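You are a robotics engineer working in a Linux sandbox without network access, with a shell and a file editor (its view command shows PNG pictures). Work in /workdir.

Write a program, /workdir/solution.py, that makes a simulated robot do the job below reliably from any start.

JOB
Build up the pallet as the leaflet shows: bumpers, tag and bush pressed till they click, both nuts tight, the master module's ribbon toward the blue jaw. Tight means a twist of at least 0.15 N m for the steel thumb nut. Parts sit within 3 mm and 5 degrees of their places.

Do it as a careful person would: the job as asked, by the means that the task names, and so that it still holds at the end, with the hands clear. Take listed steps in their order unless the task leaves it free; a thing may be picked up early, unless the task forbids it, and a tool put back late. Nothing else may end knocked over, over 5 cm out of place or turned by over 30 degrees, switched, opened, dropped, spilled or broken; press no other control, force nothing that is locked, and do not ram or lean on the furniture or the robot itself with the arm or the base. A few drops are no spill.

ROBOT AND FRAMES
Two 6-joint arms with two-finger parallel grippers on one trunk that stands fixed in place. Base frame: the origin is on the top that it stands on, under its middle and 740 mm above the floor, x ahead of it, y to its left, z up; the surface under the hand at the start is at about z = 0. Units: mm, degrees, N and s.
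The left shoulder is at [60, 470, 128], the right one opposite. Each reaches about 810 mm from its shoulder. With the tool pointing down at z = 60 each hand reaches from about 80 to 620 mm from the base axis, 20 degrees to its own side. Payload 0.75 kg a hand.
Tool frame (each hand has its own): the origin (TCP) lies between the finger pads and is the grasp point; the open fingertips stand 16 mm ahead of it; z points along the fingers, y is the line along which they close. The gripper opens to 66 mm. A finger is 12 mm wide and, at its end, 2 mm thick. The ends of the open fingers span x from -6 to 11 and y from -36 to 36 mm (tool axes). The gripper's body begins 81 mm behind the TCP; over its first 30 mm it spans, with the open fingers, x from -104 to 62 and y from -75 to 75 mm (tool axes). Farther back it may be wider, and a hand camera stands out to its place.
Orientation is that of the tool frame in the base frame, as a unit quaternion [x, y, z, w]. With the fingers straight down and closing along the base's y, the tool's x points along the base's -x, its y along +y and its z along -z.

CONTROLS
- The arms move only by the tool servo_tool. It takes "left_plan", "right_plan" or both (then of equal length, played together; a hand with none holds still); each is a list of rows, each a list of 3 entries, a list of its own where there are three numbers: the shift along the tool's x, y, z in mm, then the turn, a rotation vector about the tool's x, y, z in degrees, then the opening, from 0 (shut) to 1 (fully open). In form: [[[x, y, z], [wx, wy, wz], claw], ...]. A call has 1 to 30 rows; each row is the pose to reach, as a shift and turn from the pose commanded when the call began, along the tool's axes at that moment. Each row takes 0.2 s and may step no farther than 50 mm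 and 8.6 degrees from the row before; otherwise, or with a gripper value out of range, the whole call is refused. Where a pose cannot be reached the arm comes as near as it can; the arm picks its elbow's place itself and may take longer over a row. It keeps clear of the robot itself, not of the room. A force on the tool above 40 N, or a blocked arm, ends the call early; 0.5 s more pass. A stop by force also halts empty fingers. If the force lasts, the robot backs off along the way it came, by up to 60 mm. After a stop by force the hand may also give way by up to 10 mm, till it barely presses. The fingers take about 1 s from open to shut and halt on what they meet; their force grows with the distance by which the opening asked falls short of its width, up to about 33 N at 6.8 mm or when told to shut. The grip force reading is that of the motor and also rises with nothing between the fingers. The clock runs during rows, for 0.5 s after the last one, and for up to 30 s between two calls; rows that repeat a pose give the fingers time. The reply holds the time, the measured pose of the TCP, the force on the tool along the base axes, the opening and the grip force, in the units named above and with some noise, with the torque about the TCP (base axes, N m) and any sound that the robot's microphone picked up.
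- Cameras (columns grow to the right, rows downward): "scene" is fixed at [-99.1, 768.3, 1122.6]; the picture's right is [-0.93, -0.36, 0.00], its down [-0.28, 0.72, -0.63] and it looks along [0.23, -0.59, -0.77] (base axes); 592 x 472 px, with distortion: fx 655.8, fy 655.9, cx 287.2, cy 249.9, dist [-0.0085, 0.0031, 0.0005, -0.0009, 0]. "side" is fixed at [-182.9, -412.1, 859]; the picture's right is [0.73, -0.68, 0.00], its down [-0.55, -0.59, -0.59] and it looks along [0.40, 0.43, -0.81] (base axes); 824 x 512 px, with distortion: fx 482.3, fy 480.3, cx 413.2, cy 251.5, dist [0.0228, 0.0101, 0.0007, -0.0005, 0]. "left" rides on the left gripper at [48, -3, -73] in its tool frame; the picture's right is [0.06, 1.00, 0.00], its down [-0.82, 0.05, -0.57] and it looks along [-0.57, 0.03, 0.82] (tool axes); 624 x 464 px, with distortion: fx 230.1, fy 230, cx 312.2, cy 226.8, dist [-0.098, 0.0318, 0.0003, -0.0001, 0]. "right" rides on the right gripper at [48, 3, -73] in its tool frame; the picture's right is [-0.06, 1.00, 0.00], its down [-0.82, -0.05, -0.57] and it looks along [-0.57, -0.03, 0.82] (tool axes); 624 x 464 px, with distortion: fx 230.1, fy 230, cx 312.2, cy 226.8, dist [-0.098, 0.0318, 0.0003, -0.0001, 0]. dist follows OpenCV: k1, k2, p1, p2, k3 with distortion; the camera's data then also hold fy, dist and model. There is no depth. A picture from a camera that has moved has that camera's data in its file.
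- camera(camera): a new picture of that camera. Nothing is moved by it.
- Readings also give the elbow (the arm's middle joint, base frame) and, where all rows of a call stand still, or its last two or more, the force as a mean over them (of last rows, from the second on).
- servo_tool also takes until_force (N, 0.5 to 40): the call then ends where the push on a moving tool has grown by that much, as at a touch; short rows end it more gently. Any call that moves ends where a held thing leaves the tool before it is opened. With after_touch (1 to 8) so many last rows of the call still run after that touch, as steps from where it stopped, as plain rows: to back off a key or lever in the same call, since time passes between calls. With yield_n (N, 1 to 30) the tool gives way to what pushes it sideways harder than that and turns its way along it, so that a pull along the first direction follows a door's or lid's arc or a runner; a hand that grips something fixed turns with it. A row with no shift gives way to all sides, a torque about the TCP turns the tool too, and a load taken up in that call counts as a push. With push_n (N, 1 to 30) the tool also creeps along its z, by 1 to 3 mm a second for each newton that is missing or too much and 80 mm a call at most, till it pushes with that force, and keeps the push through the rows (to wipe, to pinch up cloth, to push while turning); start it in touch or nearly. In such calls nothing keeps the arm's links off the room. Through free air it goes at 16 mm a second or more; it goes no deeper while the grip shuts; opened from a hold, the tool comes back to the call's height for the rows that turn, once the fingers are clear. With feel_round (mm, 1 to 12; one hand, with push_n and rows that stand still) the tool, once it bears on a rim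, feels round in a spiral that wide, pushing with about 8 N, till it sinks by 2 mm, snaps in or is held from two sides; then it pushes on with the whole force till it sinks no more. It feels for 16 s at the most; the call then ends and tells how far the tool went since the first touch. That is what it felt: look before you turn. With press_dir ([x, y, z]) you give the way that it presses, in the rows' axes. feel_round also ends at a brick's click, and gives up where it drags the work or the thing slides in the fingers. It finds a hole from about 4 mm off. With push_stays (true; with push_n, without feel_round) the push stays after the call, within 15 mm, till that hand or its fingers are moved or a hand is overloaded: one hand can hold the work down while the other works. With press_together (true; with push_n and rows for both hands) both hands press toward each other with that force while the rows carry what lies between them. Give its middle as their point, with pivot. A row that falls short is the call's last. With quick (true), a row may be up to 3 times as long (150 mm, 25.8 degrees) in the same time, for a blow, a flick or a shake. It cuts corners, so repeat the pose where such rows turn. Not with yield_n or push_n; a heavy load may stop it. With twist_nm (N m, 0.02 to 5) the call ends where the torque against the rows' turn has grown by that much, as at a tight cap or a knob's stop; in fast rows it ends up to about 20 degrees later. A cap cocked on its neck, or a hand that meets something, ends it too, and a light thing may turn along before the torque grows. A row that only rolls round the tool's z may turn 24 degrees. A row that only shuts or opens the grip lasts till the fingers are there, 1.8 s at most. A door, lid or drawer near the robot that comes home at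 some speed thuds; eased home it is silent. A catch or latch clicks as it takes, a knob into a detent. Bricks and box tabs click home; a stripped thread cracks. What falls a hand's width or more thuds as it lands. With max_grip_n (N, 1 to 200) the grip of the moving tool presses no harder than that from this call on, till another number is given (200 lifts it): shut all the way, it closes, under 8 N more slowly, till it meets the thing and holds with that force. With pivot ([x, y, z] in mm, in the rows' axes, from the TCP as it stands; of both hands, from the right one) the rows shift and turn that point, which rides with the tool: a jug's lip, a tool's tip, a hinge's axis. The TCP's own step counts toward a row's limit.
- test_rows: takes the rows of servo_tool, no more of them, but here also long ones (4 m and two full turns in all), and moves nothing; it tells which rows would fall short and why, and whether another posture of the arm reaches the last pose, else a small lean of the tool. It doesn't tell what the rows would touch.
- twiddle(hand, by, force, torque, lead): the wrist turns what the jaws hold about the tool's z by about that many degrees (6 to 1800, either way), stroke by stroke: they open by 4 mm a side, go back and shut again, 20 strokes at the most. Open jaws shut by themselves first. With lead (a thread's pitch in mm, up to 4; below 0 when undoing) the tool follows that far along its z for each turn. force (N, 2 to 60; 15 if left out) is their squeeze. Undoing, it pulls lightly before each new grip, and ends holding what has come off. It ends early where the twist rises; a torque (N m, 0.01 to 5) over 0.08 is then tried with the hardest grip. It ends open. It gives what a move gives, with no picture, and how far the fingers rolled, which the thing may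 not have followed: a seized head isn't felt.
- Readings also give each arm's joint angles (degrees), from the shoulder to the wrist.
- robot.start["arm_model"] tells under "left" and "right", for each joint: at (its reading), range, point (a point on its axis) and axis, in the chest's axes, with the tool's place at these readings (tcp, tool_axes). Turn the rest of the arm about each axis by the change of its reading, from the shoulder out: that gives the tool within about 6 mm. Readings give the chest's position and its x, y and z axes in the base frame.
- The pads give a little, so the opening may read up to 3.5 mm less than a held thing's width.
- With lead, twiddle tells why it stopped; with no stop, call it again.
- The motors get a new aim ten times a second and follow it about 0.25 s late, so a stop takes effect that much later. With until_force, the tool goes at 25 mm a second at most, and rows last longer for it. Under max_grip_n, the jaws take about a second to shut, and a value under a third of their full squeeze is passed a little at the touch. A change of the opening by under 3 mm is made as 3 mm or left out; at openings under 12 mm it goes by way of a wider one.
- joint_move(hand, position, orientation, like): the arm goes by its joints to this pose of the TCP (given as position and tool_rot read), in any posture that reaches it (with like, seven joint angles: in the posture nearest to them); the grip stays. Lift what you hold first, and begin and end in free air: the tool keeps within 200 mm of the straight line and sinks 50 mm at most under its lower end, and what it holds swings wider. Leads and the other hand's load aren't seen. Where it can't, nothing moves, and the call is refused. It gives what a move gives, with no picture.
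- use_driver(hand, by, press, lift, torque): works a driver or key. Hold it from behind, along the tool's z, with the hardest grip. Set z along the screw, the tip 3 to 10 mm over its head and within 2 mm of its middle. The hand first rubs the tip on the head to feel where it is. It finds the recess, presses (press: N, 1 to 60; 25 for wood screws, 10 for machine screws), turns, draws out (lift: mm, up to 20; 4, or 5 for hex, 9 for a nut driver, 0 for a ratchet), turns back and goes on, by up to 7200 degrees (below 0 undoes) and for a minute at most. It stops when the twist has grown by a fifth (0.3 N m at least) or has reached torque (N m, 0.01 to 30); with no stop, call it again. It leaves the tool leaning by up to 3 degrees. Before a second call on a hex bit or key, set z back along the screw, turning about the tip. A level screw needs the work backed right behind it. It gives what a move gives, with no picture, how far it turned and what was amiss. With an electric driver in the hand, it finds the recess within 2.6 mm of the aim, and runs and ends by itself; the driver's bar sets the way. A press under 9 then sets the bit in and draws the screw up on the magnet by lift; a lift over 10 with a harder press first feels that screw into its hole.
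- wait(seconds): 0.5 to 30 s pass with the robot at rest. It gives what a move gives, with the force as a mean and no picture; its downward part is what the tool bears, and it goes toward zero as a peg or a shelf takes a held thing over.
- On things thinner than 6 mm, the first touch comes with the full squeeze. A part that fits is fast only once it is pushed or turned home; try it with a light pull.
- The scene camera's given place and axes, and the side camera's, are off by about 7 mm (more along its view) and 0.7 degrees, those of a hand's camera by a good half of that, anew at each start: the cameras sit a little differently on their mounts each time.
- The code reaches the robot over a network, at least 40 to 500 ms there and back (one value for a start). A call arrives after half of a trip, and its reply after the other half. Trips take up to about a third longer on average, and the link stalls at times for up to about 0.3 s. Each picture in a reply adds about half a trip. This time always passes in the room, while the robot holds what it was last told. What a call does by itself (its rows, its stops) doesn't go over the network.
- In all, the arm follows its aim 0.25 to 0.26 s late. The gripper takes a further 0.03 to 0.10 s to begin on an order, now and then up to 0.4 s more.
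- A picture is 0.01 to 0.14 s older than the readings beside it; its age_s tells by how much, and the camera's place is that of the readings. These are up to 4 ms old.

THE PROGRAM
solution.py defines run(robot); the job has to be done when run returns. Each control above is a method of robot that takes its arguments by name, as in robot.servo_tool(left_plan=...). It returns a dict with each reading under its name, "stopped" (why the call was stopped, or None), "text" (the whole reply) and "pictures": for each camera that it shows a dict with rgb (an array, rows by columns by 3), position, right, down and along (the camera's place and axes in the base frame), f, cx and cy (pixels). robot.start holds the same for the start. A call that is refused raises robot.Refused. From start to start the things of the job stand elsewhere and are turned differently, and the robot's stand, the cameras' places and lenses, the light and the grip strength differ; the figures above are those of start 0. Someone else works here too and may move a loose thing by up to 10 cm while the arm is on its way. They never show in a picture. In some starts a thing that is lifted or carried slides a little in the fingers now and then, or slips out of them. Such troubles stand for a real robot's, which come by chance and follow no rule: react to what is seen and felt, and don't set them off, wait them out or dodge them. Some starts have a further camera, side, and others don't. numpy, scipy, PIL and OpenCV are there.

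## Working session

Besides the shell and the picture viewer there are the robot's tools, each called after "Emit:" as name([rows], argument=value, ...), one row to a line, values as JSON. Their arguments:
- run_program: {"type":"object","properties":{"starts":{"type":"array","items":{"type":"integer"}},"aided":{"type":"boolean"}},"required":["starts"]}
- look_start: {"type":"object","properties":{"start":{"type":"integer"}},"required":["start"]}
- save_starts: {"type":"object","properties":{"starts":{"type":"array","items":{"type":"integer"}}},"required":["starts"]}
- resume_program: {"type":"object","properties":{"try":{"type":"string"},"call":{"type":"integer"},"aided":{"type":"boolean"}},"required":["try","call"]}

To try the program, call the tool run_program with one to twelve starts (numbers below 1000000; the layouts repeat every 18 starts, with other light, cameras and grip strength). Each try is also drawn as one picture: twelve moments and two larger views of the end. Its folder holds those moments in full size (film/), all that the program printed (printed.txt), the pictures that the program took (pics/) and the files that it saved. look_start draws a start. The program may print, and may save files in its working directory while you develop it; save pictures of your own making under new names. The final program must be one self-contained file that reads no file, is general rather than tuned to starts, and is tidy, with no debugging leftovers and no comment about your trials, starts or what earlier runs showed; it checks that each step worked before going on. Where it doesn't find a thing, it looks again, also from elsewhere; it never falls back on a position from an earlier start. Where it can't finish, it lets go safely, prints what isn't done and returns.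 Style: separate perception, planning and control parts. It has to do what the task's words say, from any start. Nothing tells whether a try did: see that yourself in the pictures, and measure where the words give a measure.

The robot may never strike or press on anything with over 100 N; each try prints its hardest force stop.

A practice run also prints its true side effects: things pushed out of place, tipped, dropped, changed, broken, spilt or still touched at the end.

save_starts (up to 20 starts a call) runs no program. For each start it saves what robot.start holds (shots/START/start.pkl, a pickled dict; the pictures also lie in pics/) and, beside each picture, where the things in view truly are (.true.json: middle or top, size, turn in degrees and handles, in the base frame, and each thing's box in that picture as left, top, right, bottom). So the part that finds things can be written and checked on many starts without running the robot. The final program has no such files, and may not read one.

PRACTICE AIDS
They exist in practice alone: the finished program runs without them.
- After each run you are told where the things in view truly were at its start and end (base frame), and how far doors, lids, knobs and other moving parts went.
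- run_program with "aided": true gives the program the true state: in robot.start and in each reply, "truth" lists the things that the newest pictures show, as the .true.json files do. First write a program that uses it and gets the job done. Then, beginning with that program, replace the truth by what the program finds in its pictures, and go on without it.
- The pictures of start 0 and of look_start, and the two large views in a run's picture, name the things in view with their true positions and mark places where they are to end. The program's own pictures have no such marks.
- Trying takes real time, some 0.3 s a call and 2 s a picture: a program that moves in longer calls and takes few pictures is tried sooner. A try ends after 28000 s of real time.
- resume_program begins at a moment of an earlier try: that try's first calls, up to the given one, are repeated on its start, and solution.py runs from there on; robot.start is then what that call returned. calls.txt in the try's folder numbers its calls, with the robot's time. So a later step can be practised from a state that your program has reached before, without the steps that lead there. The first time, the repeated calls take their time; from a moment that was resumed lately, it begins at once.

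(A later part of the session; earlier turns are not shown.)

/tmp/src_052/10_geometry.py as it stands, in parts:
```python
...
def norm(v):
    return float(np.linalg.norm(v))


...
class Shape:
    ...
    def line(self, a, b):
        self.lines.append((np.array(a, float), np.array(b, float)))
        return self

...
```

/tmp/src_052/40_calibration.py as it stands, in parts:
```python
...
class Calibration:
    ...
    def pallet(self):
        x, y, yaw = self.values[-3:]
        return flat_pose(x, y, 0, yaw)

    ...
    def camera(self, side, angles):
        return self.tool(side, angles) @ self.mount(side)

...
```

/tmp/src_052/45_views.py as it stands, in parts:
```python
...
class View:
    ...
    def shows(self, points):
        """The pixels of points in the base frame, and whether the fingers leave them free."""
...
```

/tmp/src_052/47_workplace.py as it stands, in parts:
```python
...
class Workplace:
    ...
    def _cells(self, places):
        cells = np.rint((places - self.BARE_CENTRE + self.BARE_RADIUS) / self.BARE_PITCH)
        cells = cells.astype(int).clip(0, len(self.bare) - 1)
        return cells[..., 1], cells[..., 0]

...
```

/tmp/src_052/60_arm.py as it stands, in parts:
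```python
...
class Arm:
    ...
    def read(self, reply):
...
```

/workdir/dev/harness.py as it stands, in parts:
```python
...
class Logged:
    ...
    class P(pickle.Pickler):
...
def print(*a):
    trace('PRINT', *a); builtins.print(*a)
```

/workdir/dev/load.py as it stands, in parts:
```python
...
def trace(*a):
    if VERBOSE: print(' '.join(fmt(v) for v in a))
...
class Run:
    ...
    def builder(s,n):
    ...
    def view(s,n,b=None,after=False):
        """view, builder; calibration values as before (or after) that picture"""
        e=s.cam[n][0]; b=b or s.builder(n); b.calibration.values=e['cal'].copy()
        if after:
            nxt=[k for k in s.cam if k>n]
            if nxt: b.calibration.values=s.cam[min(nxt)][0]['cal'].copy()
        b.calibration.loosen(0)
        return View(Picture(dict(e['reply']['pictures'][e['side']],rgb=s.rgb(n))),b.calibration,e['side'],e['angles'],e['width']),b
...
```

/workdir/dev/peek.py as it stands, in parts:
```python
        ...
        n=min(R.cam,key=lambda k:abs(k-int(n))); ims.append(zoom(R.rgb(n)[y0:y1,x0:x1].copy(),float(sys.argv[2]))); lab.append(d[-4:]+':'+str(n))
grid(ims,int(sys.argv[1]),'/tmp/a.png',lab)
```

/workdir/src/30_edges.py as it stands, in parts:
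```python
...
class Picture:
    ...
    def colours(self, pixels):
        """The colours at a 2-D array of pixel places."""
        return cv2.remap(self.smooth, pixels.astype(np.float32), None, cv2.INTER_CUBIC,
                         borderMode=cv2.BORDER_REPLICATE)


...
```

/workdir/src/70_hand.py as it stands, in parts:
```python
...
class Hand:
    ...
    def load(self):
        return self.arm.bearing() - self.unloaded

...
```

Emit:
run_program(starts=[9014,9015,9016,9017,555551,555552,555553,555554,88888,88889,123456,987654])

```text
start 9014: the program ran to its end; ended at 1432 s after 799 calls; force stops 0; side effects: none; picture: runs/056_start9014/film.png
truly, at the start (base frame, mm): switch target middle [255.0, -123.0, 10.0], turned -31.0 degrees; spacer pillar middle [277.0, 466.0, 14.0], turned -97.0 degrees; spacer pillar middle [171.0, -265.0, 14.0], turned -121.0 degrees; nest plate middle [330.0, 389.0, 13.0], turned -97.0 degrees; nest insert middle [305.0, -170.0, 11.0], turned -121.0 degrees; jaw block middle [269.0, -230.0, 15.0], turned -121.0 degrees; master module middle [235.0, -288.0, 18.0], turned 59.0 degrees; lens sleeve middle [260.0, 337.0, 16.0], turned -97.0 degrees; corner bumper middle [212.0, 474.0, 11.0], turned -97.0 degrees; corner bumper middle [115.0, -232.0, 11.0], turned -121.0 degrees; corner bumper middle [205.0, 417.0, 11.0], turned -97.0 degrees; corner bumper middle [145.0, -182.0, 11.0], turned -121.0 degrees; steel thumb nut middle [269.0, 406.0, 12.0], turned -97.0 degrees; steel thumb nut middle [202.0, -213.0, 12.0], turned -121.0 degrees; data tag middle [197.0, 355.0, 11.0], turned -97.0 degrees; sleeve bush middle [176.0, -129.0, 11.0], turned -121.0 degrees
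truly, at the end (base frame, mm): switch target middle [212.0, 80.0, 20.0], turned -91.0 degrees; spacer pillar middle [271.0, 162.0, 24.0], turned -99.0 degrees; spacer pillar middle [270.0, 46.0, 24.0], turned -121.0 degrees; nest plate middle [270.0, 104.0, 42.0], turned -90.0 degrees; nest insert middle [270.0, 116.0, 49.0], turned 89.0 degrees; jaw block middle [271.0, 85.0, 52.0], turned 90.0 degrees; master module middle [270.0, 116.0, 66.0], turned -91.0 degrees; lens sleeve middle [328.0, 104.0, 29.0], turned -98.0 degrees; corner bumper middle [337.0, 170.0, 21.0], turned -66.0 degrees; corner bumper middle [205.0, 171.0, 21.0], turned -51.0 degrees; corner bumper middle [204.0, 39.0, 21.0], turned 157.0 degrees; corner bumper middle [336.0, 38.0, 21.0], turned -121.0 degrees; steel thumb nut middle [271.0, 162.0, 49.0], turned -122.0 degrees; steel thumb nut middle [270.0, 47.0, 49.0], turned -145.0 degrees; data tag middle [213.0, 131.0, 21.0], turned 37.0 degrees; sleeve bush middle [329.0, 104.0, 21.0], turned -106.0 degrees
Trying again: the corner bumper isn't where it was seen
Trying again: the nest plate isn't where it was seen
The pallet is built up.

start 9015: the program ran to its end; ended at 1119 s after 788 calls; force stops 0; side effects: none; picture: runs/056_start9015/film.png
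truly, at the start (base frame, mm): switch target middle [249.0, -308.0, 10.0], turned 19.0 degrees; spacer pillar middle [197.0, 246.0, 14.0], turned -69.0 degrees; spacer pillar middle [301.0, -465.0, 14.0], turned -71.0 degrees; nest plate middle [281.0, 203.0, 13.0], turned -69.0 degrees; nest insert middle [317.0, -301.0, 11.0], turned -71.0 degrees; jaw block middle [339.0, -368.0, 15.0], turned -71.0 degrees; master module middle [361.0, -431.0, 18.0], turned 109.0 degrees; lens sleeve middle [244.0, 125.0, 16.0], turned -69.0 degrees; corner bumper middle [136.0, 223.0, 11.0], turned -69.0 degrees; corner bumper middle [240.0, -485.0, 11.0], turned -71.0 degrees; corner bumper middle [157.0, 169.0, 11.0], turned -69.0 degrees; corner bumper middle [221.0, -430.0, 11.0], turned -71.0 degrees; steel thumb nut middle [219.0, 190.0, 12.0], turned -69.0 degrees; steel thumb nut middle [282.0, -408.0, 12.0], turned -71.0 degrees; data tag middle [179.0, 111.0, 11.0], turned -69.0 degrees; sleeve bush middle [201.0, -372.0, 11.0], turned -71.0 degrees
truly, at the end (base frame, mm): switch target middle [215.0, -129.0, 20.0], turned -91.0 degrees; spacer pillar middle [274.0, -47.0, 24.0], turned -70.0 degrees; spacer pillar middle [272.0, -162.0, 24.0], turned -73.0 degrees; nest plate middle [273.0, -104.0, 42.0], turned -91.0 degrees; nest insert middle [273.0, -92.0, 49.0], turned -91.0 degrees; jaw block middle [273.0, -123.0, 52.0], turned -91.0 degrees; master module middle [274.0, -91.0, 66.0], turned -91.0 degrees; lens sleeve middle [330.0, -105.0, 29.0], turned -162.0 degrees; corner bumper middle [208.0, -37.0, 21.0], turned -86.0 degrees; corner bumper middle [337.0, -171.0, 21.0], turned -88.0 degrees; corner bumper middle [340.0, -39.0, 21.0], turned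 -84.0 degrees; corner bumper middle [205.0, -169.0, 21.0], turned 137.0 degrees; steel thumb nut middle [273.0, -46.0, 49.0], turned -93.0 degrees; steel thumb nut middle [271.0, -162.0, 49.0], turned -97.0 degrees; data tag middle [215.0, -77.0, 21.0], turned -70.0 degrees; sleeve bush middle [330.0, -105.0, 21.0], turned -88.0 degrees
The pallet is built up.

start 9016: the program ran to its end; ended at 1471 s after 730 calls; force stops 0; side effects: none; picture: runs/056_start9016/film.png
truly, at the start (base frame, mm): switch target middle [286.0, -202.0, 10.0], turned -2.0 degrees; spacer pillar middle [216.0, 290.0, 14.0], turned -115.0 degrees; spacer pillar middle [282.0, -367.0, 14.0], turned -92.0 degrees; nest plate middle [244.0, 200.0, 13.0], turned -115.0 degrees; nest insert middle [352.0, -218.0, 11.0], turned -92.0 degrees; jaw block middle [351.0, -288.0, 15.0], turned -92.0 degrees; master module middle [349.0, -355.0, 18.0], turned 88.0 degrees; lens sleeve middle [161.0, 172.0, 16.0], turned -115.0 degrees; corner bumper middle [157.0, 317.0, 11.0], turned -115.0 degrees; corner bumper middle [217.0, -365.0, 11.0], turned -92.0 degrees; corner bumper middle [132.0, 265.0, 11.0], turned -115.0 degrees; corner bumper middle [218.0, -307.0, 11.0], turned -92.0 degrees; steel thumb nut middle [191.0, 236.0, 12.0], turned -115.0 degrees; steel thumb nut middle [283.0, -307.0, 12.0], turned -92.0 degrees; data tag middle [106.0, 208.0, 11.0], turned -115.0 degrees; sleeve bush middle [220.0, -245.0, 11.0], turned -92.0 degrees
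truly, at the end (base frame, mm): switch target middle [167.0, -76.0, 20.0], turned -89.0 degrees; spacer pillar middle [225.0, -108.0, 24.0], turned 3.0 degrees; spacer pillar middle [225.0, 8.0, 24.0], turned -90.0 degrees; nest plate middle [225.0, -49.0, 42.0], turned -90.0 degrees; nest insert middle [352.0, -218.0, 11.0], turned -92.0 degrees; jaw block middle [351.0, -288.0, 15.0], turned -92.0 degrees; master module middle [349.0, -355.0, 18.0], turned 88.0 degrees; lens sleeve middle [161.0, 172.0, 16.0], turned -115.0 degrees; corner bumper middle [290.0, 17.0, 21.0], turned -40.0 degrees; corner bumper middle [291.0, -115.0, 21.0], turned -122.0 degrees; corner bumper middle [158.0, 16.0, 21.0], turned -144.0 degrees; corner bumper middle [159.0, -116.0, 21.0], turned -61.0 degrees; steel thumb nut middle [414.0, -36.0, 8.0], turned -85.0 degrees; steel thumb nut middle [224.0, 8.0, 49.0], turned -118.0 degrees; data tag middle [167.0, -24.0, 21.0], turned -116.0 degrees; sleeve bush middle [283.0, -49.0, 21.0], turned -92.0 degrees
Trying again: the steel thumb nut isn't where it was seen
Giving up: a steel thumb nut is missing
Not done: steel thumb nut at (58, 0), nest insert at (-11.75, 0), jaw block at (19.25, 0), master module at (-11.75, 0), lens sleeve at (0, 58)

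start 9017: the program ran to its end; ended at 1262 s after 786 calls; force stops 0; side effects: none; picture: runs/056_start9017/film.png
truly, at the start (base frame, mm): switch target middle [152.0, -156.0, 10.0], turned 20.0 degrees; spacer pillar middle [324.0, 420.0, 14.0], turned -118.0 degrees; spacer pillar middle [208.0, -311.0, 14.0], turned -70.0 degrees; nest plate middle [346.0, 328.0, 13.0], turned -118.0 degrees; nest insert middle [220.0, -148.0, 11.0], turned -70.0 degrees; jaw block middle [244.0, -213.0, 15.0], turned -70.0 degrees; master module middle [267.0, -276.0, 18.0], turned 110.0 degrees; lens sleeve middle [262.0, 305.0, 16.0], turned -118.0 degrees; corner bumper middle [267.0, 451.0, 11.0], turned -118.0 degrees; corner bumper middle [147.0, -334.0, 11.0], turned -70.0 degrees; corner bumper middle [239.0, 400.0, 11.0], turned -118.0 degrees; corner bumper middle [128.0, -279.0, 11.0], turned -70.0 degrees; steel thumb nut middle [296.0, 367.0, 12.0], turned -118.0 degrees; steel thumb nut middle [188.0, -255.0, 12.0], turned -70.0 degrees; data tag middle [210.0, 345.0, 11.0], turned -118.0 degrees; sleeve bush middle [106.0, -221.0, 11.0], turned -70.0 degrees
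truly, at the end (base frame, mm): switch target middle [211.0, 29.0, 20.0], turned 90.0 degrees; spacer pillar middle [269.0, -3.0, 24.0], turned -71.0 degrees; nest plate middle [269.0, 56.0, 42.0], turned -90.0 degrees; nest insert middle [269.0, 68.0, 49.0], turned -88.0 degrees; jaw block middle [269.0, 36.0, 52.0], turned -90.0 degrees; master module middle [269.0, 67.0, 66.0], turned -88.0 degrees; lens sleeve middle [327.0, 55.0, 29.0], turned -119.0 degrees; corner bumper middle [203.0, -11.0, 21.0], turned -120.0 degrees; corner bumper middle [335.0, -11.0, 21.0], turned -160.0 degrees; corner bumper middle [335.0, 121.0, 21.0], turned -119.0 degrees; corner bumper middle [203.0, 121.0, 21.0], turned -42.0 degrees; steel thumb nut middle [269.0, 113.0, 49.0], turned -141.0 degrees; steel thumb nut middle [269.0, -3.0, 49.0], turned -91.0 degrees; data tag middle [211.0, 81.0, 21.0], turned 152.0 degrees; sleeve bush middle [327.0, 55.0, 21.0], turned 6.0 degrees; white kit tray middle [288.0, 343.0, 4.0], turned -118.0 degrees
The pallet is built up.

start 555551: the program ran to its end; ended at 1084 s after 761 calls; force stops 0; side effects: none; picture: runs/056_start555551/film.png
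truly, at the start (base frame, mm): switch target middle [152.0, -156.0, 10.0], turned 20.0 degrees; spacer pillar middle [324.0, 420.0, 14.0], turned -118.0 degrees; spacer pillar middle [208.0, -311.0, 14.0], turned -70.0 degrees; nest plate middle [346.0, 328.0, 13.0], turned -118.0 degrees; nest insert middle [220.0, -148.0, 11.0], turned -70.0 degrees; jaw block middle [244.0, -213.0, 15.0], turned -70.0 degrees; master module middle [267.0, -276.0, 18.0], turned 110.0 degrees; lens sleeve middle [262.0, 305.0, 16.0], turned -118.0 degrees; corner bumper middle [267.0, 451.0, 11.0], turned -118.0 degrees; corner bumper middle [147.0, -334.0, 11.0], turned -70.0 degrees; corner bumper middle [239.0, 400.0, 11.0], turned -118.0 degrees; corner bumper middle [128.0, -279.0, 11.0], turned -70.0 degrees; steel thumb nut middle [296.0, 367.0, 12.0], turned -118.0 degrees; steel thumb nut middle [188.0, -255.0, 12.0], turned -70.0 degrees; data tag middle [210.0, 345.0, 11.0], turned -118.0 degrees; sleeve bush middle [106.0, -221.0, 11.0], turned -70.0 degrees
truly, at the end (base frame, mm): switch target middle [214.0, 26.0, 20.0], turned 91.0 degrees; spacer pillar middle [271.0, 111.0, 24.0], turned -117.0 degrees; spacer pillar middle [273.0, -5.0, 24.0], turned -69.0 degrees; nest plate middle [271.0, 53.0, 42.0], turned -89.0 degrees; nest insert middle [271.0, 65.0, 49.0], turned -89.0 degrees; jaw block middle [272.0, 35.0, 52.0], turned -89.0 degrees; master module middle [270.0, 65.0, 66.0], turned -89.0 degrees; lens sleeve middle [329.0, 53.0, 29.0], turned -118.0 degrees; corner bumper middle [204.0, 118.0, 21.0], turned -75.0 degrees; corner bumper middle [207.0, -14.0, 21.0], turned 81.0 degrees; corner bumper middle [336.0, 120.0, 21.0], turned -118.0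 degrees; corner bumper middle [339.0, -12.0, 21.0], turned -69.0 degrees; steel thumb nut middle [270.0, 111.0, 49.0], turned -141.0 degrees; steel thumb nut middle [273.0, -5.0, 49.0], turned -93.0 degrees; data tag middle [213.0, 78.0, 21.0], turned 165.0 degrees; sleeve bush middle [330.0, 54.0, 21.0], turned -73.0 degrees
Trying again: the corner bumper isn't where it was seen
The pallet is built up.

start 555552: the program ran to its end; ended at 1063 s after 729 calls; force stops 0; side effects: none; picture: runs/056_start555552/film.png
truly, at the start (base frame, mm): switch target middle [201.0, -188.0, 10.0], turned 17.0 degrees; spacer pillar middle [269.0, 376.0, 14.0], turned -70.0 degrees; spacer pillar middle [249.0, -346.0, 14.0], turned -73.0 degrees; nest plate middle [352.0, 331.0, 13.0], turned -70.0 degrees; nest insert middle [269.0, -183.0, 11.0], turned -73.0 degrees; jaw block middle [290.0, -249.0, 15.0], turned -73.0 degrees; master module middle [310.0, -313.0, 18.0], turned 107.0 degrees; lens sleeve middle [313.0, 254.0, 16.0], turned -70.0 degrees; corner bumper middle [208.0, 354.0, 11.0], turned -70.0 degrees; corner bumper middle [187.0, -365.0, 11.0], turned -73.0 degrees; corner bumper middle [228.0, 299.0, 11.0], turned -70.0 degrees; corner bumper middle [170.0, -309.0, 11.0], turned -73.0 degrees; steel thumb nut middle [289.0, 320.0, 12.0], turned -70.0 degrees; steel thumb nut middle [232.0, -288.0, 12.0], turned -73.0 degrees; data tag middle [249.0, 241.0, 11.0], turned -70.0 degrees; sleeve bush middle [152.0, -250.0, 11.0], turned -73.0 degrees
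truly, at the end (base frame, mm): switch target middle [213.0, -27.0, 20.0], turned 88.0 degrees; spacer pillar middle [274.0, 55.0, 24.0], turned -74.0 degrees; spacer pillar middle [270.0, -61.0, 24.0], turned -77.0 degrees; nest plate middle [272.0, -3.0, 42.0], turned -92.0 degrees; nest insert middle [273.0, 9.0, 49.0], turned -92.0 degrees; jaw block middle [272.0, -23.0, 52.0], turned -92.0 degrees; master module middle [274.0, 10.0, 66.0], turned -92.0 degrees; lens sleeve middle [329.0, -6.0, 29.0], turned -75.0 degrees; corner bumper middle [340.0, 61.0, 21.0], turned -44.0 degrees; corner bumper middle [203.0, -67.0, 21.0], turned 89.0 degrees; corner bumper middle [208.0, 65.0, 21.0], turned -103.0 degrees; corner bumper middle [335.0, -71.0, 21.0], turned -122.0 degrees; steel thumb nut middle [273.0, 55.0, 49.0], turned -99.0 degrees; steel thumb nut middle [270.0, -61.0, 49.0], turned -99.0 degrees; data tag middle [214.0, 25.0, 21.0], turned -89.0 degrees; sleeve bush middle [330.0, -5.0, 21.0], turned -75.0 degrees
The pallet is built up.

start 555553: the program ran to its end; ended at 1520 s after 840 calls; force stops 0; side effects: none; picture: runs/056_start555553/film.png
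truly, at the start (base frame, mm): switch target middle [217.0, -113.0, 10.0], turned 13.0 degrees; spacer pillar middle [289.0, 414.0, 14.0], turned -92.0 degrees; spacer pillar middle [253.0, -274.0, 14.0], turned -77.0 degrees; nest plate middle [350.0, 342.0, 13.0], turned -92.0 degrees; nest insert middle [286.0, -113.0, 11.0], turned -77.0 degrees; jaw block middle [301.0, -182.0, 15.0], turned -77.0 degrees; master module middle [316.0, -247.0, 18.0], turned 103.0 degrees; lens sleeve middle [285.0, 284.0, 16.0], turned -92.0 degrees; corner bumper middle [224.0, 416.0, 11.0], turned -92.0 degrees; corner bumper middle [190.0, -288.0, 11.0], turned -77.0 degrees; corner bumper middle [222.0, 358.0, 11.0], turned -92.0 degrees; corner bumper middle [177.0, -232.0, 11.0], turned -77.0 degrees; steel thumb nut middle [287.0, 354.0, 12.0], turned -92.0 degrees; steel thumb nut middle [240.0, -216.0, 12.0], turned -77.0 degrees; data tag middle [220.0, 296.0, 11.0], turned -92.0 degrees; sleeve bush middle [164.0, -171.0, 11.0], turned -77.0 degrees
truly, at the end (base frame, mm): switch target middle [213.0, 81.0, 20.0], turned 88.0 degrees; spacer pillar middle [273.0, 163.0, 24.0], turned -93.0 degrees; nest plate middle [271.0, 105.0, 42.0], turned -92.0 degrees; nest insert middle [271.0, 117.0, 49.0], turned 89.0 degrees; jaw block middle [271.0, 86.0, 52.0], turned -91.0 degrees; master module middle [271.0, 117.0, 66.0], turned -91.0 degrees; lens sleeve middle [329.0, 103.0, 29.0], turned -94.0 degrees; corner bumper middle [339.0, 170.0, 21.0], turned -48.0 degrees; corner bumper middle [335.0, 38.0, 21.0], turned -84.0 degrees; corner bumper middle [203.0, 41.0, 21.0], turned -123.0 degrees; corner bumper middle [207.0, 173.0, 21.0], turned -79.0 degrees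; steel thumb nut middle [273.0, 163.0, 49.0], turned -117.0 degrees; steel thumb nut middle [270.0, 47.0, 49.0], turned -113.0 degrees; data tag middle [214.0, 133.0, 21.0], turned -109.0 degrees; sleeve bush middle [329.0, 104.0, 21.0], turned -133.0 degrees; white kit tray middle [291.0, 329.0, 4.0], turned -92.0 degrees
The pallet is built up.

start 555554: the program ran to its end; ended at 1372 s after 808 calls; force stops 0; side effects: none; picture: runs/056_start555554/film.png
truly, at the start (base frame, mm): switch target middle [249.0, -205.0, 10.0], turned 6.0 degrees; spacer pillar middle [165.0, 294.0, 14.0], turned -68.0 degrees; spacer pillar middle [267.0, -369.0, 14.0], turned -84.0 degrees; nest plate middle [250.0, 253.0, 13.0], turned -68.0 degrees; nest insert middle [317.0, -213.0, 11.0], turned -84.0 degrees; jaw block middle [325.0, -282.0, 15.0], turned -84.0 degrees; master module middle [333.0, -349.0, 18.0], turned 96.0 degrees; lens sleeve middle [214.0, 174.0, 16.0], turned -68.0 degrees; corner bumper middle [105.0, 270.0, 11.0], turned -68.0 degrees; corner bumper middle [203.0, -377.0, 11.0], turned -84.0 degrees; corner bumper middle [127.0, 216.0, 11.0], turned -68.0 degrees; corner bumper middle [196.0, -319.0, 11.0], turned -84.0 degrees; steel thumb nut middle [188.0, 239.0, 12.0], turned -68.0 degrees; steel thumb nut middle [261.0, -310.0, 12.0], turned -84.0 degrees; data tag middle [150.0, 159.0, 11.0], turned -68.0 degrees; sleeve bush middle [189.0, -257.0, 11.0], turned -84.0 degrees
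truly, at the end (base frame, mm): switch target middle [164.0, -83.0, 20.0], turned 89.0 degrees; spacer pillar middle [221.0, -117.0, 24.0], turned 108.0 degrees; spacer pillar middle [224.0, -1.0, 24.0], turned -85.0 degrees; nest plate middle [223.0, -59.0, 42.0], turned -92.0 degrees; nest insert middle [224.0, -47.0, 49.0], turned -92.0 degrees; jaw block middle [222.0, -79.0, 52.0], turned -92.0 degrees; master module middle [224.0, -46.0, 66.0], turned -92.0 degrees; lens sleeve middle [280.0, -60.0, 29.0], turned 140.0 degrees; corner bumper middle [159.0, 9.0, 21.0], turned -70.0 degrees; corner bumper middle [155.0, -123.0, 21.0], turned 141.0 degrees; corner bumper middle [291.0, 6.0, 21.0], turned -69.0 degrees; corner bumper middle [287.0, -126.0, 21.0], turned -84.0 degrees; steel thumb nut middle [221.0, -116.0, 49.0], turned 36.0 degrees; steel thumb nut middle [224.0, -1.0, 49.0], turned -98.0 degrees; data tag middle [165.0, -31.0, 21.0], turned -71.0 degrees; sleeve bush middle [281.0, -60.0, 21.0], turned -77.0 degrees
Trying again: the sleeve bush at (0, 58) doesn't click
The pallet is built up.

start 88888: the program ran to its end; ended at 1412 s after 762 calls; force stops 0; side effects: none; picture: runs/056_start88888/film.png
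truly, at the start (base frame, mm): switch target middle [256.0, -320.0, 10.0], turned 8.0 degrees; spacer pillar middle [211.0, 241.0, 14.0], turned -102.0 degrees; spacer pillar middle [280.0, -483.0, 14.0], turned -82.0 degrees; nest plate middle [258.0, 159.0, 13.0], turned -102.0 degrees; nest insert middle [324.0, -325.0, 11.0], turned -82.0 degrees; jaw block middle [334.0, -394.0, 15.0], turned -82.0 degrees; master module middle [344.0, -460.0, 18.0], turned 98.0 degrees; lens sleeve middle [184.0, 114.0, 16.0], turned -102.0 degrees; corner bumper middle [148.0, 255.0, 11.0], turned -102.0 degrees; corner bumper middle [215.0, -492.0, 11.0], turned -82.0 degrees; corner bumper middle [135.0, 198.0, 11.0], turned -102.0 degrees; corner bumper middle [207.0, -435.0, 11.0], turned -82.0 degrees; steel thumb nut middle [198.0, 183.0, 12.0], turned -102.0 degrees; steel thumb nut middle [271.0, -424.0, 12.0], turned -82.0 degrees; data tag middle [122.0, 138.0, 11.0], turned -102.0 degrees; sleeve bush middle [198.0, -374.0, 11.0], turned -82.0 degrees
truly, at the end (base frame, mm): switch target middle [215.0, -131.0, 20.0], turned 90.0 degrees; spacer pillar middle [273.0, -47.0, 24.0], turned -101.0 degrees; spacer pillar middle [273.0, -163.0, 24.0], turned -79.0 degrees; nest plate middle [272.0, -104.0, 42.0], turned -90.0 degrees; nest insert middle [273.0, -92.0, 49.0], turned -90.0 degrees; jaw block middle [273.0, -124.0, 52.0], turned -90.0 degrees; master module middle [273.0, -92.0, 66.0], turned -90.0 degrees; lens sleeve middle [330.0, -105.0, 29.0], turned -116.0 degrees; corner bumper middle [207.0, -39.0, 21.0], turned -118.0 degrees; corner bumper middle [339.0, -39.0, 21.0], turned -33.0 degrees; corner bumper middle [207.0, -171.0, 21.0],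 turned -176.0 degrees; corner bumper middle [339.0, -171.0, 21.0], turned -156.0 degrees; steel thumb nut middle [273.0, -47.0, 49.0], turned -124.0 degrees; steel thumb nut middle [273.0, -163.0, 49.0], turned -107.0 degrees; data tag middle [215.0, -79.0, 21.0], turned -102.0 degrees; sleeve bush middle [331.0, -105.0, 21.0], turned -100.0 degrees
The pallet is built up.

start 88889: the program ran to its end; ended at 1071 s after 689 calls; force stops 0; side effects: none; picture: runs/056_start88889/film.png
truly, at the start (base frame, mm): switch target middle [260.0, -208.0, 10.0], turned 23.0 degrees; spacer pillar middle [267.0, 385.0, 14.0], turned -92.0 degrees; spacer pillar middle [324.0, -360.0, 14.0], turned -67.0 degrees; nest plate middle [327.0, 312.0, 13.0], turned -92.0 degrees; nest insert middle [328.0, -196.0, 11.0], turned -67.0 degrees; jaw block middle [355.0, -261.0, 15.0], turned -67.0 degrees; master module middle [381.0, -322.0, 18.0], turned 113.0 degrees; lens sleeve middle [262.0, 255.0, 16.0], turned -92.0 degrees; corner bumper middle [202.0, 387.0, 11.0], turned -92.0 degrees; corner bumper middle [264.0, -386.0, 11.0], turned -67.0 degrees; corner bumper middle [200.0, 329.0, 11.0], turned -92.0 degrees; corner bumper middle [242.0, -332.0, 11.0], turned -67.0 degrees; steel thumb nut middle [265.0, 325.0, 12.0], turned -92.0 degrees; steel thumb nut middle [301.0, -305.0, 12.0], turned -67.0 degrees; data tag middle [197.0, 267.0, 11.0], turned -92.0 degrees; sleeve bush middle [218.0, -275.0, 11.0], turned -67.0 degrees
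truly, at the end (base frame, mm): switch target middle [213.0, -23.0, 20.0], turned 90.0 degrees; spacer pillar middle [270.0, 61.0, 24.0], turned -91.0 degrees; spacer pillar middle [270.0, -55.0, 24.0], turned -67.0 degrees; nest plate middle [270.0, 4.0, 42.0], turned -90.0 degrees; nest insert middle [270.0, 16.0, 49.0], turned -89.0 degrees; jaw block middle [270.0, -16.0, 52.0], turned -90.0 degrees; master module middle [270.0, 17.0, 66.0], turned -89.0 degrees; lens sleeve middle [328.0, 3.0, 29.0], turned -92.0 degrees; corner bumper middle [336.0, 69.0, 21.0], turned -32.0 degrees; corner bumper middle [204.0, -63.0, 21.0], turned -97.0 degrees; corner bumper middle [204.0, 69.0, 21.0], turned 178.0 degrees; corner bumper middle [336.0, -63.0, 21.0], turned -68.0 degrees; steel thumb nut middle [270.0, 61.0, 49.0], turned -118.0 degrees; steel thumb nut middle [270.0, -55.0, 49.0], turned -91.0 degrees; data tag middle [212.0, 29.0, 21.0], turned -107.0 degrees; sleeve bush middle [328.0, 3.0, 21.0], turned -72.0 degrees
The pallet is built up.

start 123456: the program ran to its end; ended at 1329 s after 704 calls; force stops 0; side effects: none; picture: runs/056_start123456/film.png
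truly, at the start (base frame, mm): switch target middle [312.0, -215.0, 10.0], turned -28.0 degrees; spacer pillar middle [243.0, 369.0, 14.0], turned -85.0 degrees; spacer pillar middle [235.0, -361.0, 14.0], turned -118.0 degrees; nest plate middle [312.0, 305.0, 13.0], turned -85.0 degrees; nest insert middle [364.0, -259.0, 11.0], turned -118.0 degrees; jaw block middle [332.0, -321.0, 15.0], turned -118.0 degrees; master module middle [301.0, -381.0, 18.0], turned 62.0 degrees; lens sleeve middle [254.0, 240.0, 16.0], turned -85.0 degrees; corner bumper middle [179.0, 364.0, 11.0], turned -85.0 degrees; corner bumper middle [178.0, -331.0, 11.0], turned -118.0 degrees; corner bumper middle [183.0, 306.0, 11.0], turned -85.0 degrees; corner bumper middle [205.0, -280.0, 11.0], turned -118.0 degrees; steel thumb nut middle [248.0, 309.0, 12.0], turned -85.0 degrees; steel thumb nut middle [263.0, -308.0, 12.0], turned -118.0 degrees; data tag middle [189.0, 244.0, 11.0], turned -85.0 degrees; sleeve bush middle [233.0, -225.0, 11.0], turned -118.0 degrees
truly, at the end (base frame, mm): switch target middle [210.0, -25.0, 20.0], turned -91.0 degrees; spacer pillar middle [269.0, 57.0, 24.0], turned -85.0 degrees; spacer pillar middle [268.0, -58.0, 24.0], turned -118.0 degrees; nest plate middle [268.0, 0.0, 42.0], turned -91.0 degrees; nest insert middle [268.0, 12.0, 49.0], turned 90.0 degrees; jaw block middle [268.0, -19.0, 52.0], turned -91.0 degrees; master module middle [268.0, 13.0, 66.0], turned -90.0 degrees; lens sleeve middle [326.0, -1.0, 29.0], turned -85.0 degrees; corner bumper middle [203.0, 66.0, 21.0], turned 108.0 degrees; corner bumper middle [201.0, -65.0, 21.0], turned -177.0 degrees; corner bumper middle [335.0, 64.0, 21.0], turned -88.0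 degrees; corner bumper middle [333.0, -68.0, 21.0], turned -118.0 degrees; steel thumb nut middle [269.0, 57.0, 49.0], turned -111.0 degrees; steel thumb nut middle [267.0, -59.0, 49.0], turned -142.0 degrees; data tag middle [211.0, 26.0, 21.0], turned -86.0 degrees; sleeve bush middle [326.0, -2.0, 21.0], turned -117.0 degrees
Trying again: the corner bumper isn't where it was seen
The pallet is built up.

start 987654: the program ran to its end; ended at 1096 s after 684 calls; force stops 0; side effects: none; picture: runs/056_start987654/film.png
truly, at the start (base frame, mm): switch target middle [312.0, -215.0, 10.0], turned -28.0 degrees; spacer pillar middle [243.0, 369.0, 14.0], turned -85.0 degrees; spacer pillar middle [235.0, -361.0, 14.0], turned -118.0 degrees; nest plate middle [312.0, 305.0, 13.0], turned -85.0 degrees; nest insert middle [364.0, -259.0, 11.0], turned -118.0 degrees; jaw block middle [332.0, -321.0, 15.0], turned -118.0 degrees; master module middle [301.0, -381.0, 18.0], turned 62.0 degrees; lens sleeve middle [254.0, 240.0, 16.0], turned -85.0 degrees; corner bumper middle [179.0, 364.0, 11.0], turned -85.0 degrees; corner bumper middle [178.0, -331.0, 11.0], turned -118.0 degrees; corner bumper middle [183.0, 306.0, 11.0], turned -85.0 degrees; corner bumper middle [205.0, -280.0, 11.0], turned -118.0 degrees; steel thumb nut middle [248.0, 309.0, 12.0], turned -85.0 degrees; steel thumb nut middle [263.0, -308.0, 12.0], turned -118.0 degrees; data tag middle [189.0, 244.0, 11.0], turned -85.0 degrees; sleeve bush middle [233.0, -225.0, 11.0], turned -118.0 degrees
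truly, at the end (base frame, mm): switch target middle [211.0, -27.0, 20.0], turned -91.0 degrees; spacer pillar middle [272.0, 55.0, 24.0], turned -86.0 degrees; spacer pillar middle [268.0, -61.0, 24.0], turned -119.0 degrees; nest plate middle [270.0, -3.0, 42.0], turned -91.0 degrees; nest insert middle [271.0, 9.0, 49.0], turned 89.0 degrees; jaw block middle [270.0, -23.0, 52.0], turned -91.0 degrees; master module middle [270.0, 9.0, 66.0], turned -91.0 degrees; lens sleeve middle [328.0, -4.0, 29.0], turned -86.0 degrees; corner bumper middle [337.0, 62.0, 21.0], turned -12.0 degrees; corner bumper middle [334.0, -70.0, 21.0], turned -178.0 degrees; corner bumper middle [205.0, 65.0, 21.0], turned -104.0 degrees; corner bumper middle [202.0, -67.0, 21.0], turned -103.0 degrees; steel thumb nut middle [271.0, 55.0, 49.0], turned -109.0 degrees; steel thumb nut middle [269.0, -61.0, 49.0], turned -142.0 degrees; data tag middle [212.0, 25.0, 21.0], turned -87.0 degrees; sleeve bush middle [328.0, -4.0, 21.0], turned -120.0 degrees
Trying again: the nest plate slipped out of the fingers
The pallet is built up.
```

View /workdir/runs/056_start9016/film.png

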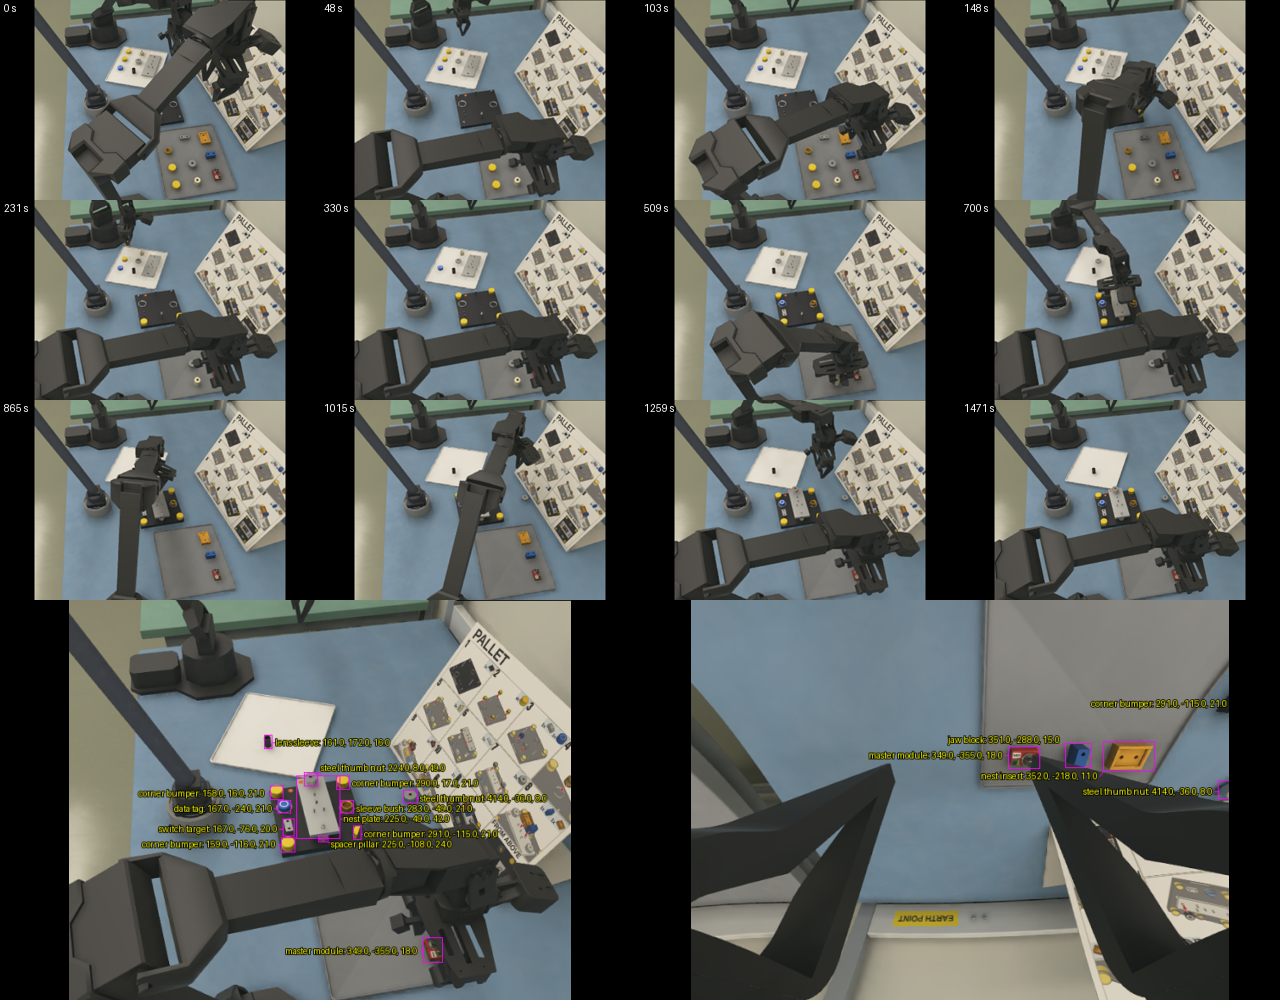

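```bash
cd /workdir; grep -n "LEAFLET_GAP\|within_work" src/*.py; python3 - <<'E'
import glob,json,os
fs=sorted(glob.glob('runs/056_start9016/pics/*.json'),key=lambda f:int(os.path.basename(f).split('_')[0]))
print(' | '.join('%s %s'%(os.path.basename(f)[:-5],[round(v) for v in json.load(open(f))['position']]) for f in fs[-112:-70]))
E
```

```text
src/47_workplace.py:11:    LEAFLET_GAP = 170.0     # the leaflet stands at least this far behind the pallet's middle
src/47_workplace.py:45:    def within_work(self, position):
src/47_workplace.py:46:        return position[0] < self.pallet[0, 3] + self.LEAFLET_GAP
src/47_workplace.py:123:                 and self.within_work(part.position)]
src/47_workplace.py:139:                 for dot in dots_in(view) if self.within_work(dot)]
src/47_workplace.py:177:            return (self.within_work(place) and self.floor_at(place) == place[2]
src/50_planning.py:110:                (self.workplace.LEAFLET_GAP + 0.3 * body[:, 2] - behind[:, 0]
462_right [219, -32, 158] | 465_right [214, -33, 142] | 478_right [219, -32, 139] | 489_right [178, -5, 167] | 492_right [252, 51, 166] | 498_right [252, 51, 132] | 505_right [250, 54, 148] | 513_right [253, 55, 136] | 520_right [250, 53, 140] | 527_right [253, 54, 135] | 533_right [250, 52, 140] | 540_right [250, 54, 134] | 555_right [261, 46, 170] | 560_left [230, 208, 168] | 562_left [232, 214, 124] | 570_left [394, -1, 118] | 584_right [392, 4, 155] | 587_right [297, 9, 206] | 590_right [331, 51, 211] | 593_left [276, 290, 226] | 595_left [170, 292, 224] | 597_left [160, 292, 235] | 599_left [271, 139, 224] | 601_left [167, 140, 224] | 603_left [158, 140, 232] | 605_left [280, 449, 223] | 607_left [169, 447, 225] | 609_left [162, 447, 236] | 611_left [260, -18, 223] | 613_left [162, -11, 225]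 | 615_left [154, -9, 231] | 618_right [274, -145, 218] | 621_right [170, -149, 218] | 623_right [155, -146, 224] | 625_right [277, -292, 215] | 627_right [172, -300, 222] | 629_right [160, -299, 229] | 631_right [282, -447, 224] | 633_right [174, -451, 215] | 635_right [162, -453, 232] | 638_left [283, 269, 184] | 640_left [176, 273, 184]
```

```bash
cd /workdir; grep -oh '"name": "[a-z ]*"' shots/*/pics/*.true.json | sort | uniq -c | sort -rn | head -20; cat > /tmp/v18.py <<'E'
exec(open('/workdir/dev/load.py').read())
# moves by somebody else
for d in sorted(glob.glob('/workdir/runs/04[0-9]_start*')+glob.glob('/workdir/runs/05[0-3]_start*')):
    if not os.path.exists(d+'/log.pkl'): continue
    L=[l for l in open(d+'/trace.txt') if l[0].isdigit()]
    ev=[i for i,l in enumerate(L) if "isn't where it was seen" in l and 'pallet' not in l]
    if not ev: continue
    import re
    for i in ev:
        prev=[l for l in L[:i] if '=====' in l][-1]; nxt=[l for l in L[i:] if '=====' in l]
        g=lambda l:np.array([float(x) for x in re.findall(r'\[([^\]]*)\]',l)[-1].split()])
        try: a,b=g(prev),g(nxt[0])
        except Exception: continue
        print(os.path.basename(d)[-3:],L[i].split('the ')[1][:14],a.round().astype(int),b.round().astype(int),round(norm(a[:2]-b[:2])),end=' || ')
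E
OMP_NUM_THREADS=1 python3 /tmp/v18.py | tr -s ' '
```

```text
    288 "name": "corner bumper"
    144 "name": "steel thumb nut"
    144 "name": "spacer pillar"
     72 "name": "switch target"
     72 "name": "sleeve bush"
     72 "name": "nest plate"
     72 "name": "nest insert"
     72 "name": "master module"
     72 "name": "lens sleeve"
     72 "name": "jaw block"
     72 "name": "data tag"
t48 master module [ 300 -379 5] [ 309 -319 3] 60 || t58 corner bumper [ 218 -494 3] [ 242 -464 2] 38 || t59 corner bumper [ 266 -386 2] [ 276 -341 2] 46 || t62 data tag isn't [206 357 5] [209 424 3] 67 || t64 steel thumb nu [277 380 5] [ 253 -239 0] 619 || t66 steel thumb nu [244 310 6] [244 311 1] 1 || t67 corner bumper [ 84 -252 2] [ 85 -311 2] 59 || t68 switch target [ 257 -124 4] [203 -89 1] 64 || t74 lens sleeve is [217 177 1] [152 150 5] 70 || t76 corner bumper [132 200 4] [176 254 2] 70 || t77 corner bumper [195 326 4] [221 394 2] 72 || t78 sleeve bush is [ 210 -199 3] [ 208 -199 3] 1 || t79 lens sleeve is [306 256 2] [233 224 5] 79 || t80 nest insert is [ 261 -112 4] [ 195 -164 3] 84 || t81 sleeve bush is [ 221 -263 3] [ 226 -316 2] 53 || 208 corner bumper [205 376 1] [230 332 0] 50 || 208 sleeve bush is [ 203 -168 3] [ 201 -168 1] 1 || 120 corner bumper [179 306 2] [175 366 2] 60 || 121 corner bumper [ 84 -311 2] [ 95 -221 2] 91 || 125 sleeve bush is [ 105 -223 1] [ 201 -201 3] 99 || 208 steel thumb nu [140 -72 2] [ 86 -112 -2] 67 || 130 steel thumb nu [216 -80 15] [217 -79 19] 1 || 130 steel thumb nu [217 -81 16] [273 -44 45] 67 || 130 steel thumb nu [273 -44 45] [272 -44 44] 1 || 135 spacer pillar [ 290 -378 4] [293 338 2] 717 || 136 corner bumper [215 443 4] [239 422 0] 33 || 136 nest plate isn [339 367 4] [332 350 4] 18 || 136 steel thumb nu [251 120 47] [312 177 1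] 83 || 136 spacer pillar [144 -80 1] [102 -31 1] 65 || 136 nest plate isn [338 366 3] [332 350 4] 18 || 136 steel thumb nu [ 276 -228 10] [ 275 -229 6] 1 || 138 steel thumb nu [199 -89 6] [200 -90 4] 1 || 140 corner bumper [ 118 -236 1] [ 159 -177 2] 72 || 142 steel thumb nu [ 279 -305 0] [ 298 -217 3] 90 || 144 sleeve bush is [ 148 -249 2] [ 190 -320 3] 83 || 126 corner bumper [ 166 -310 2] [ 182 -365 3] 58 || 145 nest plate isn [358 368 4] [350 341 4] 27 || 145 lens sleeve is [298 304 2] [285 283 5] 24 || 147 corner bumper [268 497 4] [257 438 2] 61 || 148 corner bumper [ 209 -436 3] [142 256 5] 694 || 150 jaw block isn' [ 345 -182 3] [ 274 -124 1] 91 || 152 switch target [ 194 -123 2] [ 193 -184 2] 61 || 154 corner bumper [ 189 -228 2] [ 177 -286 2] 59 || 157 corner bumper [350 0 2] [389 -45 1] 59 || 158 steel thumb nu [273 404 7] [238 359 0] 57 || 161 lens sleeve is [262 304 4] [284 237 2] 71 || 165 jaw block isn' [ 312 -173 4] [ 255 -128 1] 73 || 167 spacer pillar [263 382 3] [215 366 2] 51 || 168 corner bumper [158 -64 1] [216 -8 1] 80 || 168 nest insert is [ 316 -116 4] [ 316 -116 4] 1 || 168 nest insert is [ 316 -116 4] [ 316 -116 5] 0 || 168 nest insert is [ 316 -116 5] [ 316 -116 4] 0 || 168 nest insert is [ 316 -116 4] [ 316 -116 4] 0 || 168 nest insert is [ 316 -116 4] [ 316 -116 5] 0 || 168 nest insert is [ 316 -116 5] [ 316 -116 4] 0 || 168 nest insert is [ 316 -116 4] [ 316 -116 4] 1 || 168 nest insert is [ 316 -116 4] [ 316 -116 4] 0 || 168 nest insert is [ 316 -116 4] [ 316 -116 4] 0 || 168 nest insert is [ 316 -116 4] [ 316 -116 4] 0 || 169 corner bumper [ 166 -305 2] [ 178 -241 2] 65 || 170 corner bumper [ 176 -249 2] [ 205 -185 2] 70 || 171 corner bumper [233 361 3] [273 319 2] 58 || 168 spacer pillar [ 312 -276 14] [ 316 -279 6] 5 || 168 spacer pillar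 [ 316 -279 6] [ 316 -282 8] 3 || 168 spacer pillar [ 316 -282 8] [ 315 -282 8] 0 || 174 corner bumper [ 178 -332 2] [ 207 -341 2] 30 || 178 steel thumb nu [188 236 6] [186 240 3] 4 || 179 steel thumb nu [ 187 -256 -2] [295 365 5] 630 || 180 spacer pillar [278 381 3] [202 364 2] 78 || 181 corner bumper [222 360 3] [224 416 4] 56 || 169 nest insert is [142 74 0] [128 137 0] 65 || 186 corner bumper [209 400 3] [233 467 2] 72 || 190 switch target [ 274 -136 3] [ 267 -198 4] 63 || 
```

```bash
cd /workdir; cat > /tmp/v19.py <<'E'
exec(open('/workdir/dev/load.py').read())
ims=[]
for d in ['052_start178','051_start160','050_start157','053_start190','053_start183','053_start184','053_start185','053_start189']:
    try: R=Run(d)
    except Exception as e: print(d,e); continue
    b=R.builder(60); W=b.workplace; P=W.pallet[:3,3].copy(); bare=W.bare.copy()
    ns=sorted(R.cam)[:19]
    best=None
    canvas=np.zeros((330,450,3),np.float32); wt=np.zeros((330,450),np.float32)+1e-6
    X,Y=np.meshgrid(np.arange(450)*-2.+450,np.arange(330)*-2.+700)  # col: y, row: x
    for n in ns:
        v,b=R.view(n,b,after=True)
        pts=np.c_[Y.ravel(),X.ravel(),np.zeros(X.size)]
        px,free=v.shows(pts); col=v.picture.colours(px.reshape(330,450,2))
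        w=free.reshape(330,450)*np.exp(-np.linalg.norm(pts-v.camera[:3,3],axis=1).reshape(330,450)/15+15)
        canvas+=col*w[...,None].astype(np.float32); wt+=w
    im=(canvas/wt[...,None]).clip(0,255).astype(np.uint8)
    m=bare[W._cells(np.stack([Y,X],-1))].astype(np.uint8)
    cs,_=cv2.findContours(m,cv2.RETR_LIST,cv2.CHAIN_APPROX_NONE); cv2.drawContours(im,cs,-1,(0,255,0),1)
    for g in (170,220,270):
        r=int((700-P[0]-g)/2); cv2.line(im,(0,r),(450,r),(255,0,0),1)
    cv2.putText(im,'%s %d %d'%(d[-3:],P[0],P[1]),(4,320),0,0.5,(255,0,255),2); ims.append(im)
cv2.imwrite('/tmp/a.png',np.vstack([np.hstack(ims[i:i+4]) for i in (0,4)])[:,:,::-1])
E
OMP_NUM_THREADS=1 timeout 500 python3 /tmp/v19.py
```

```text
(no output)
```

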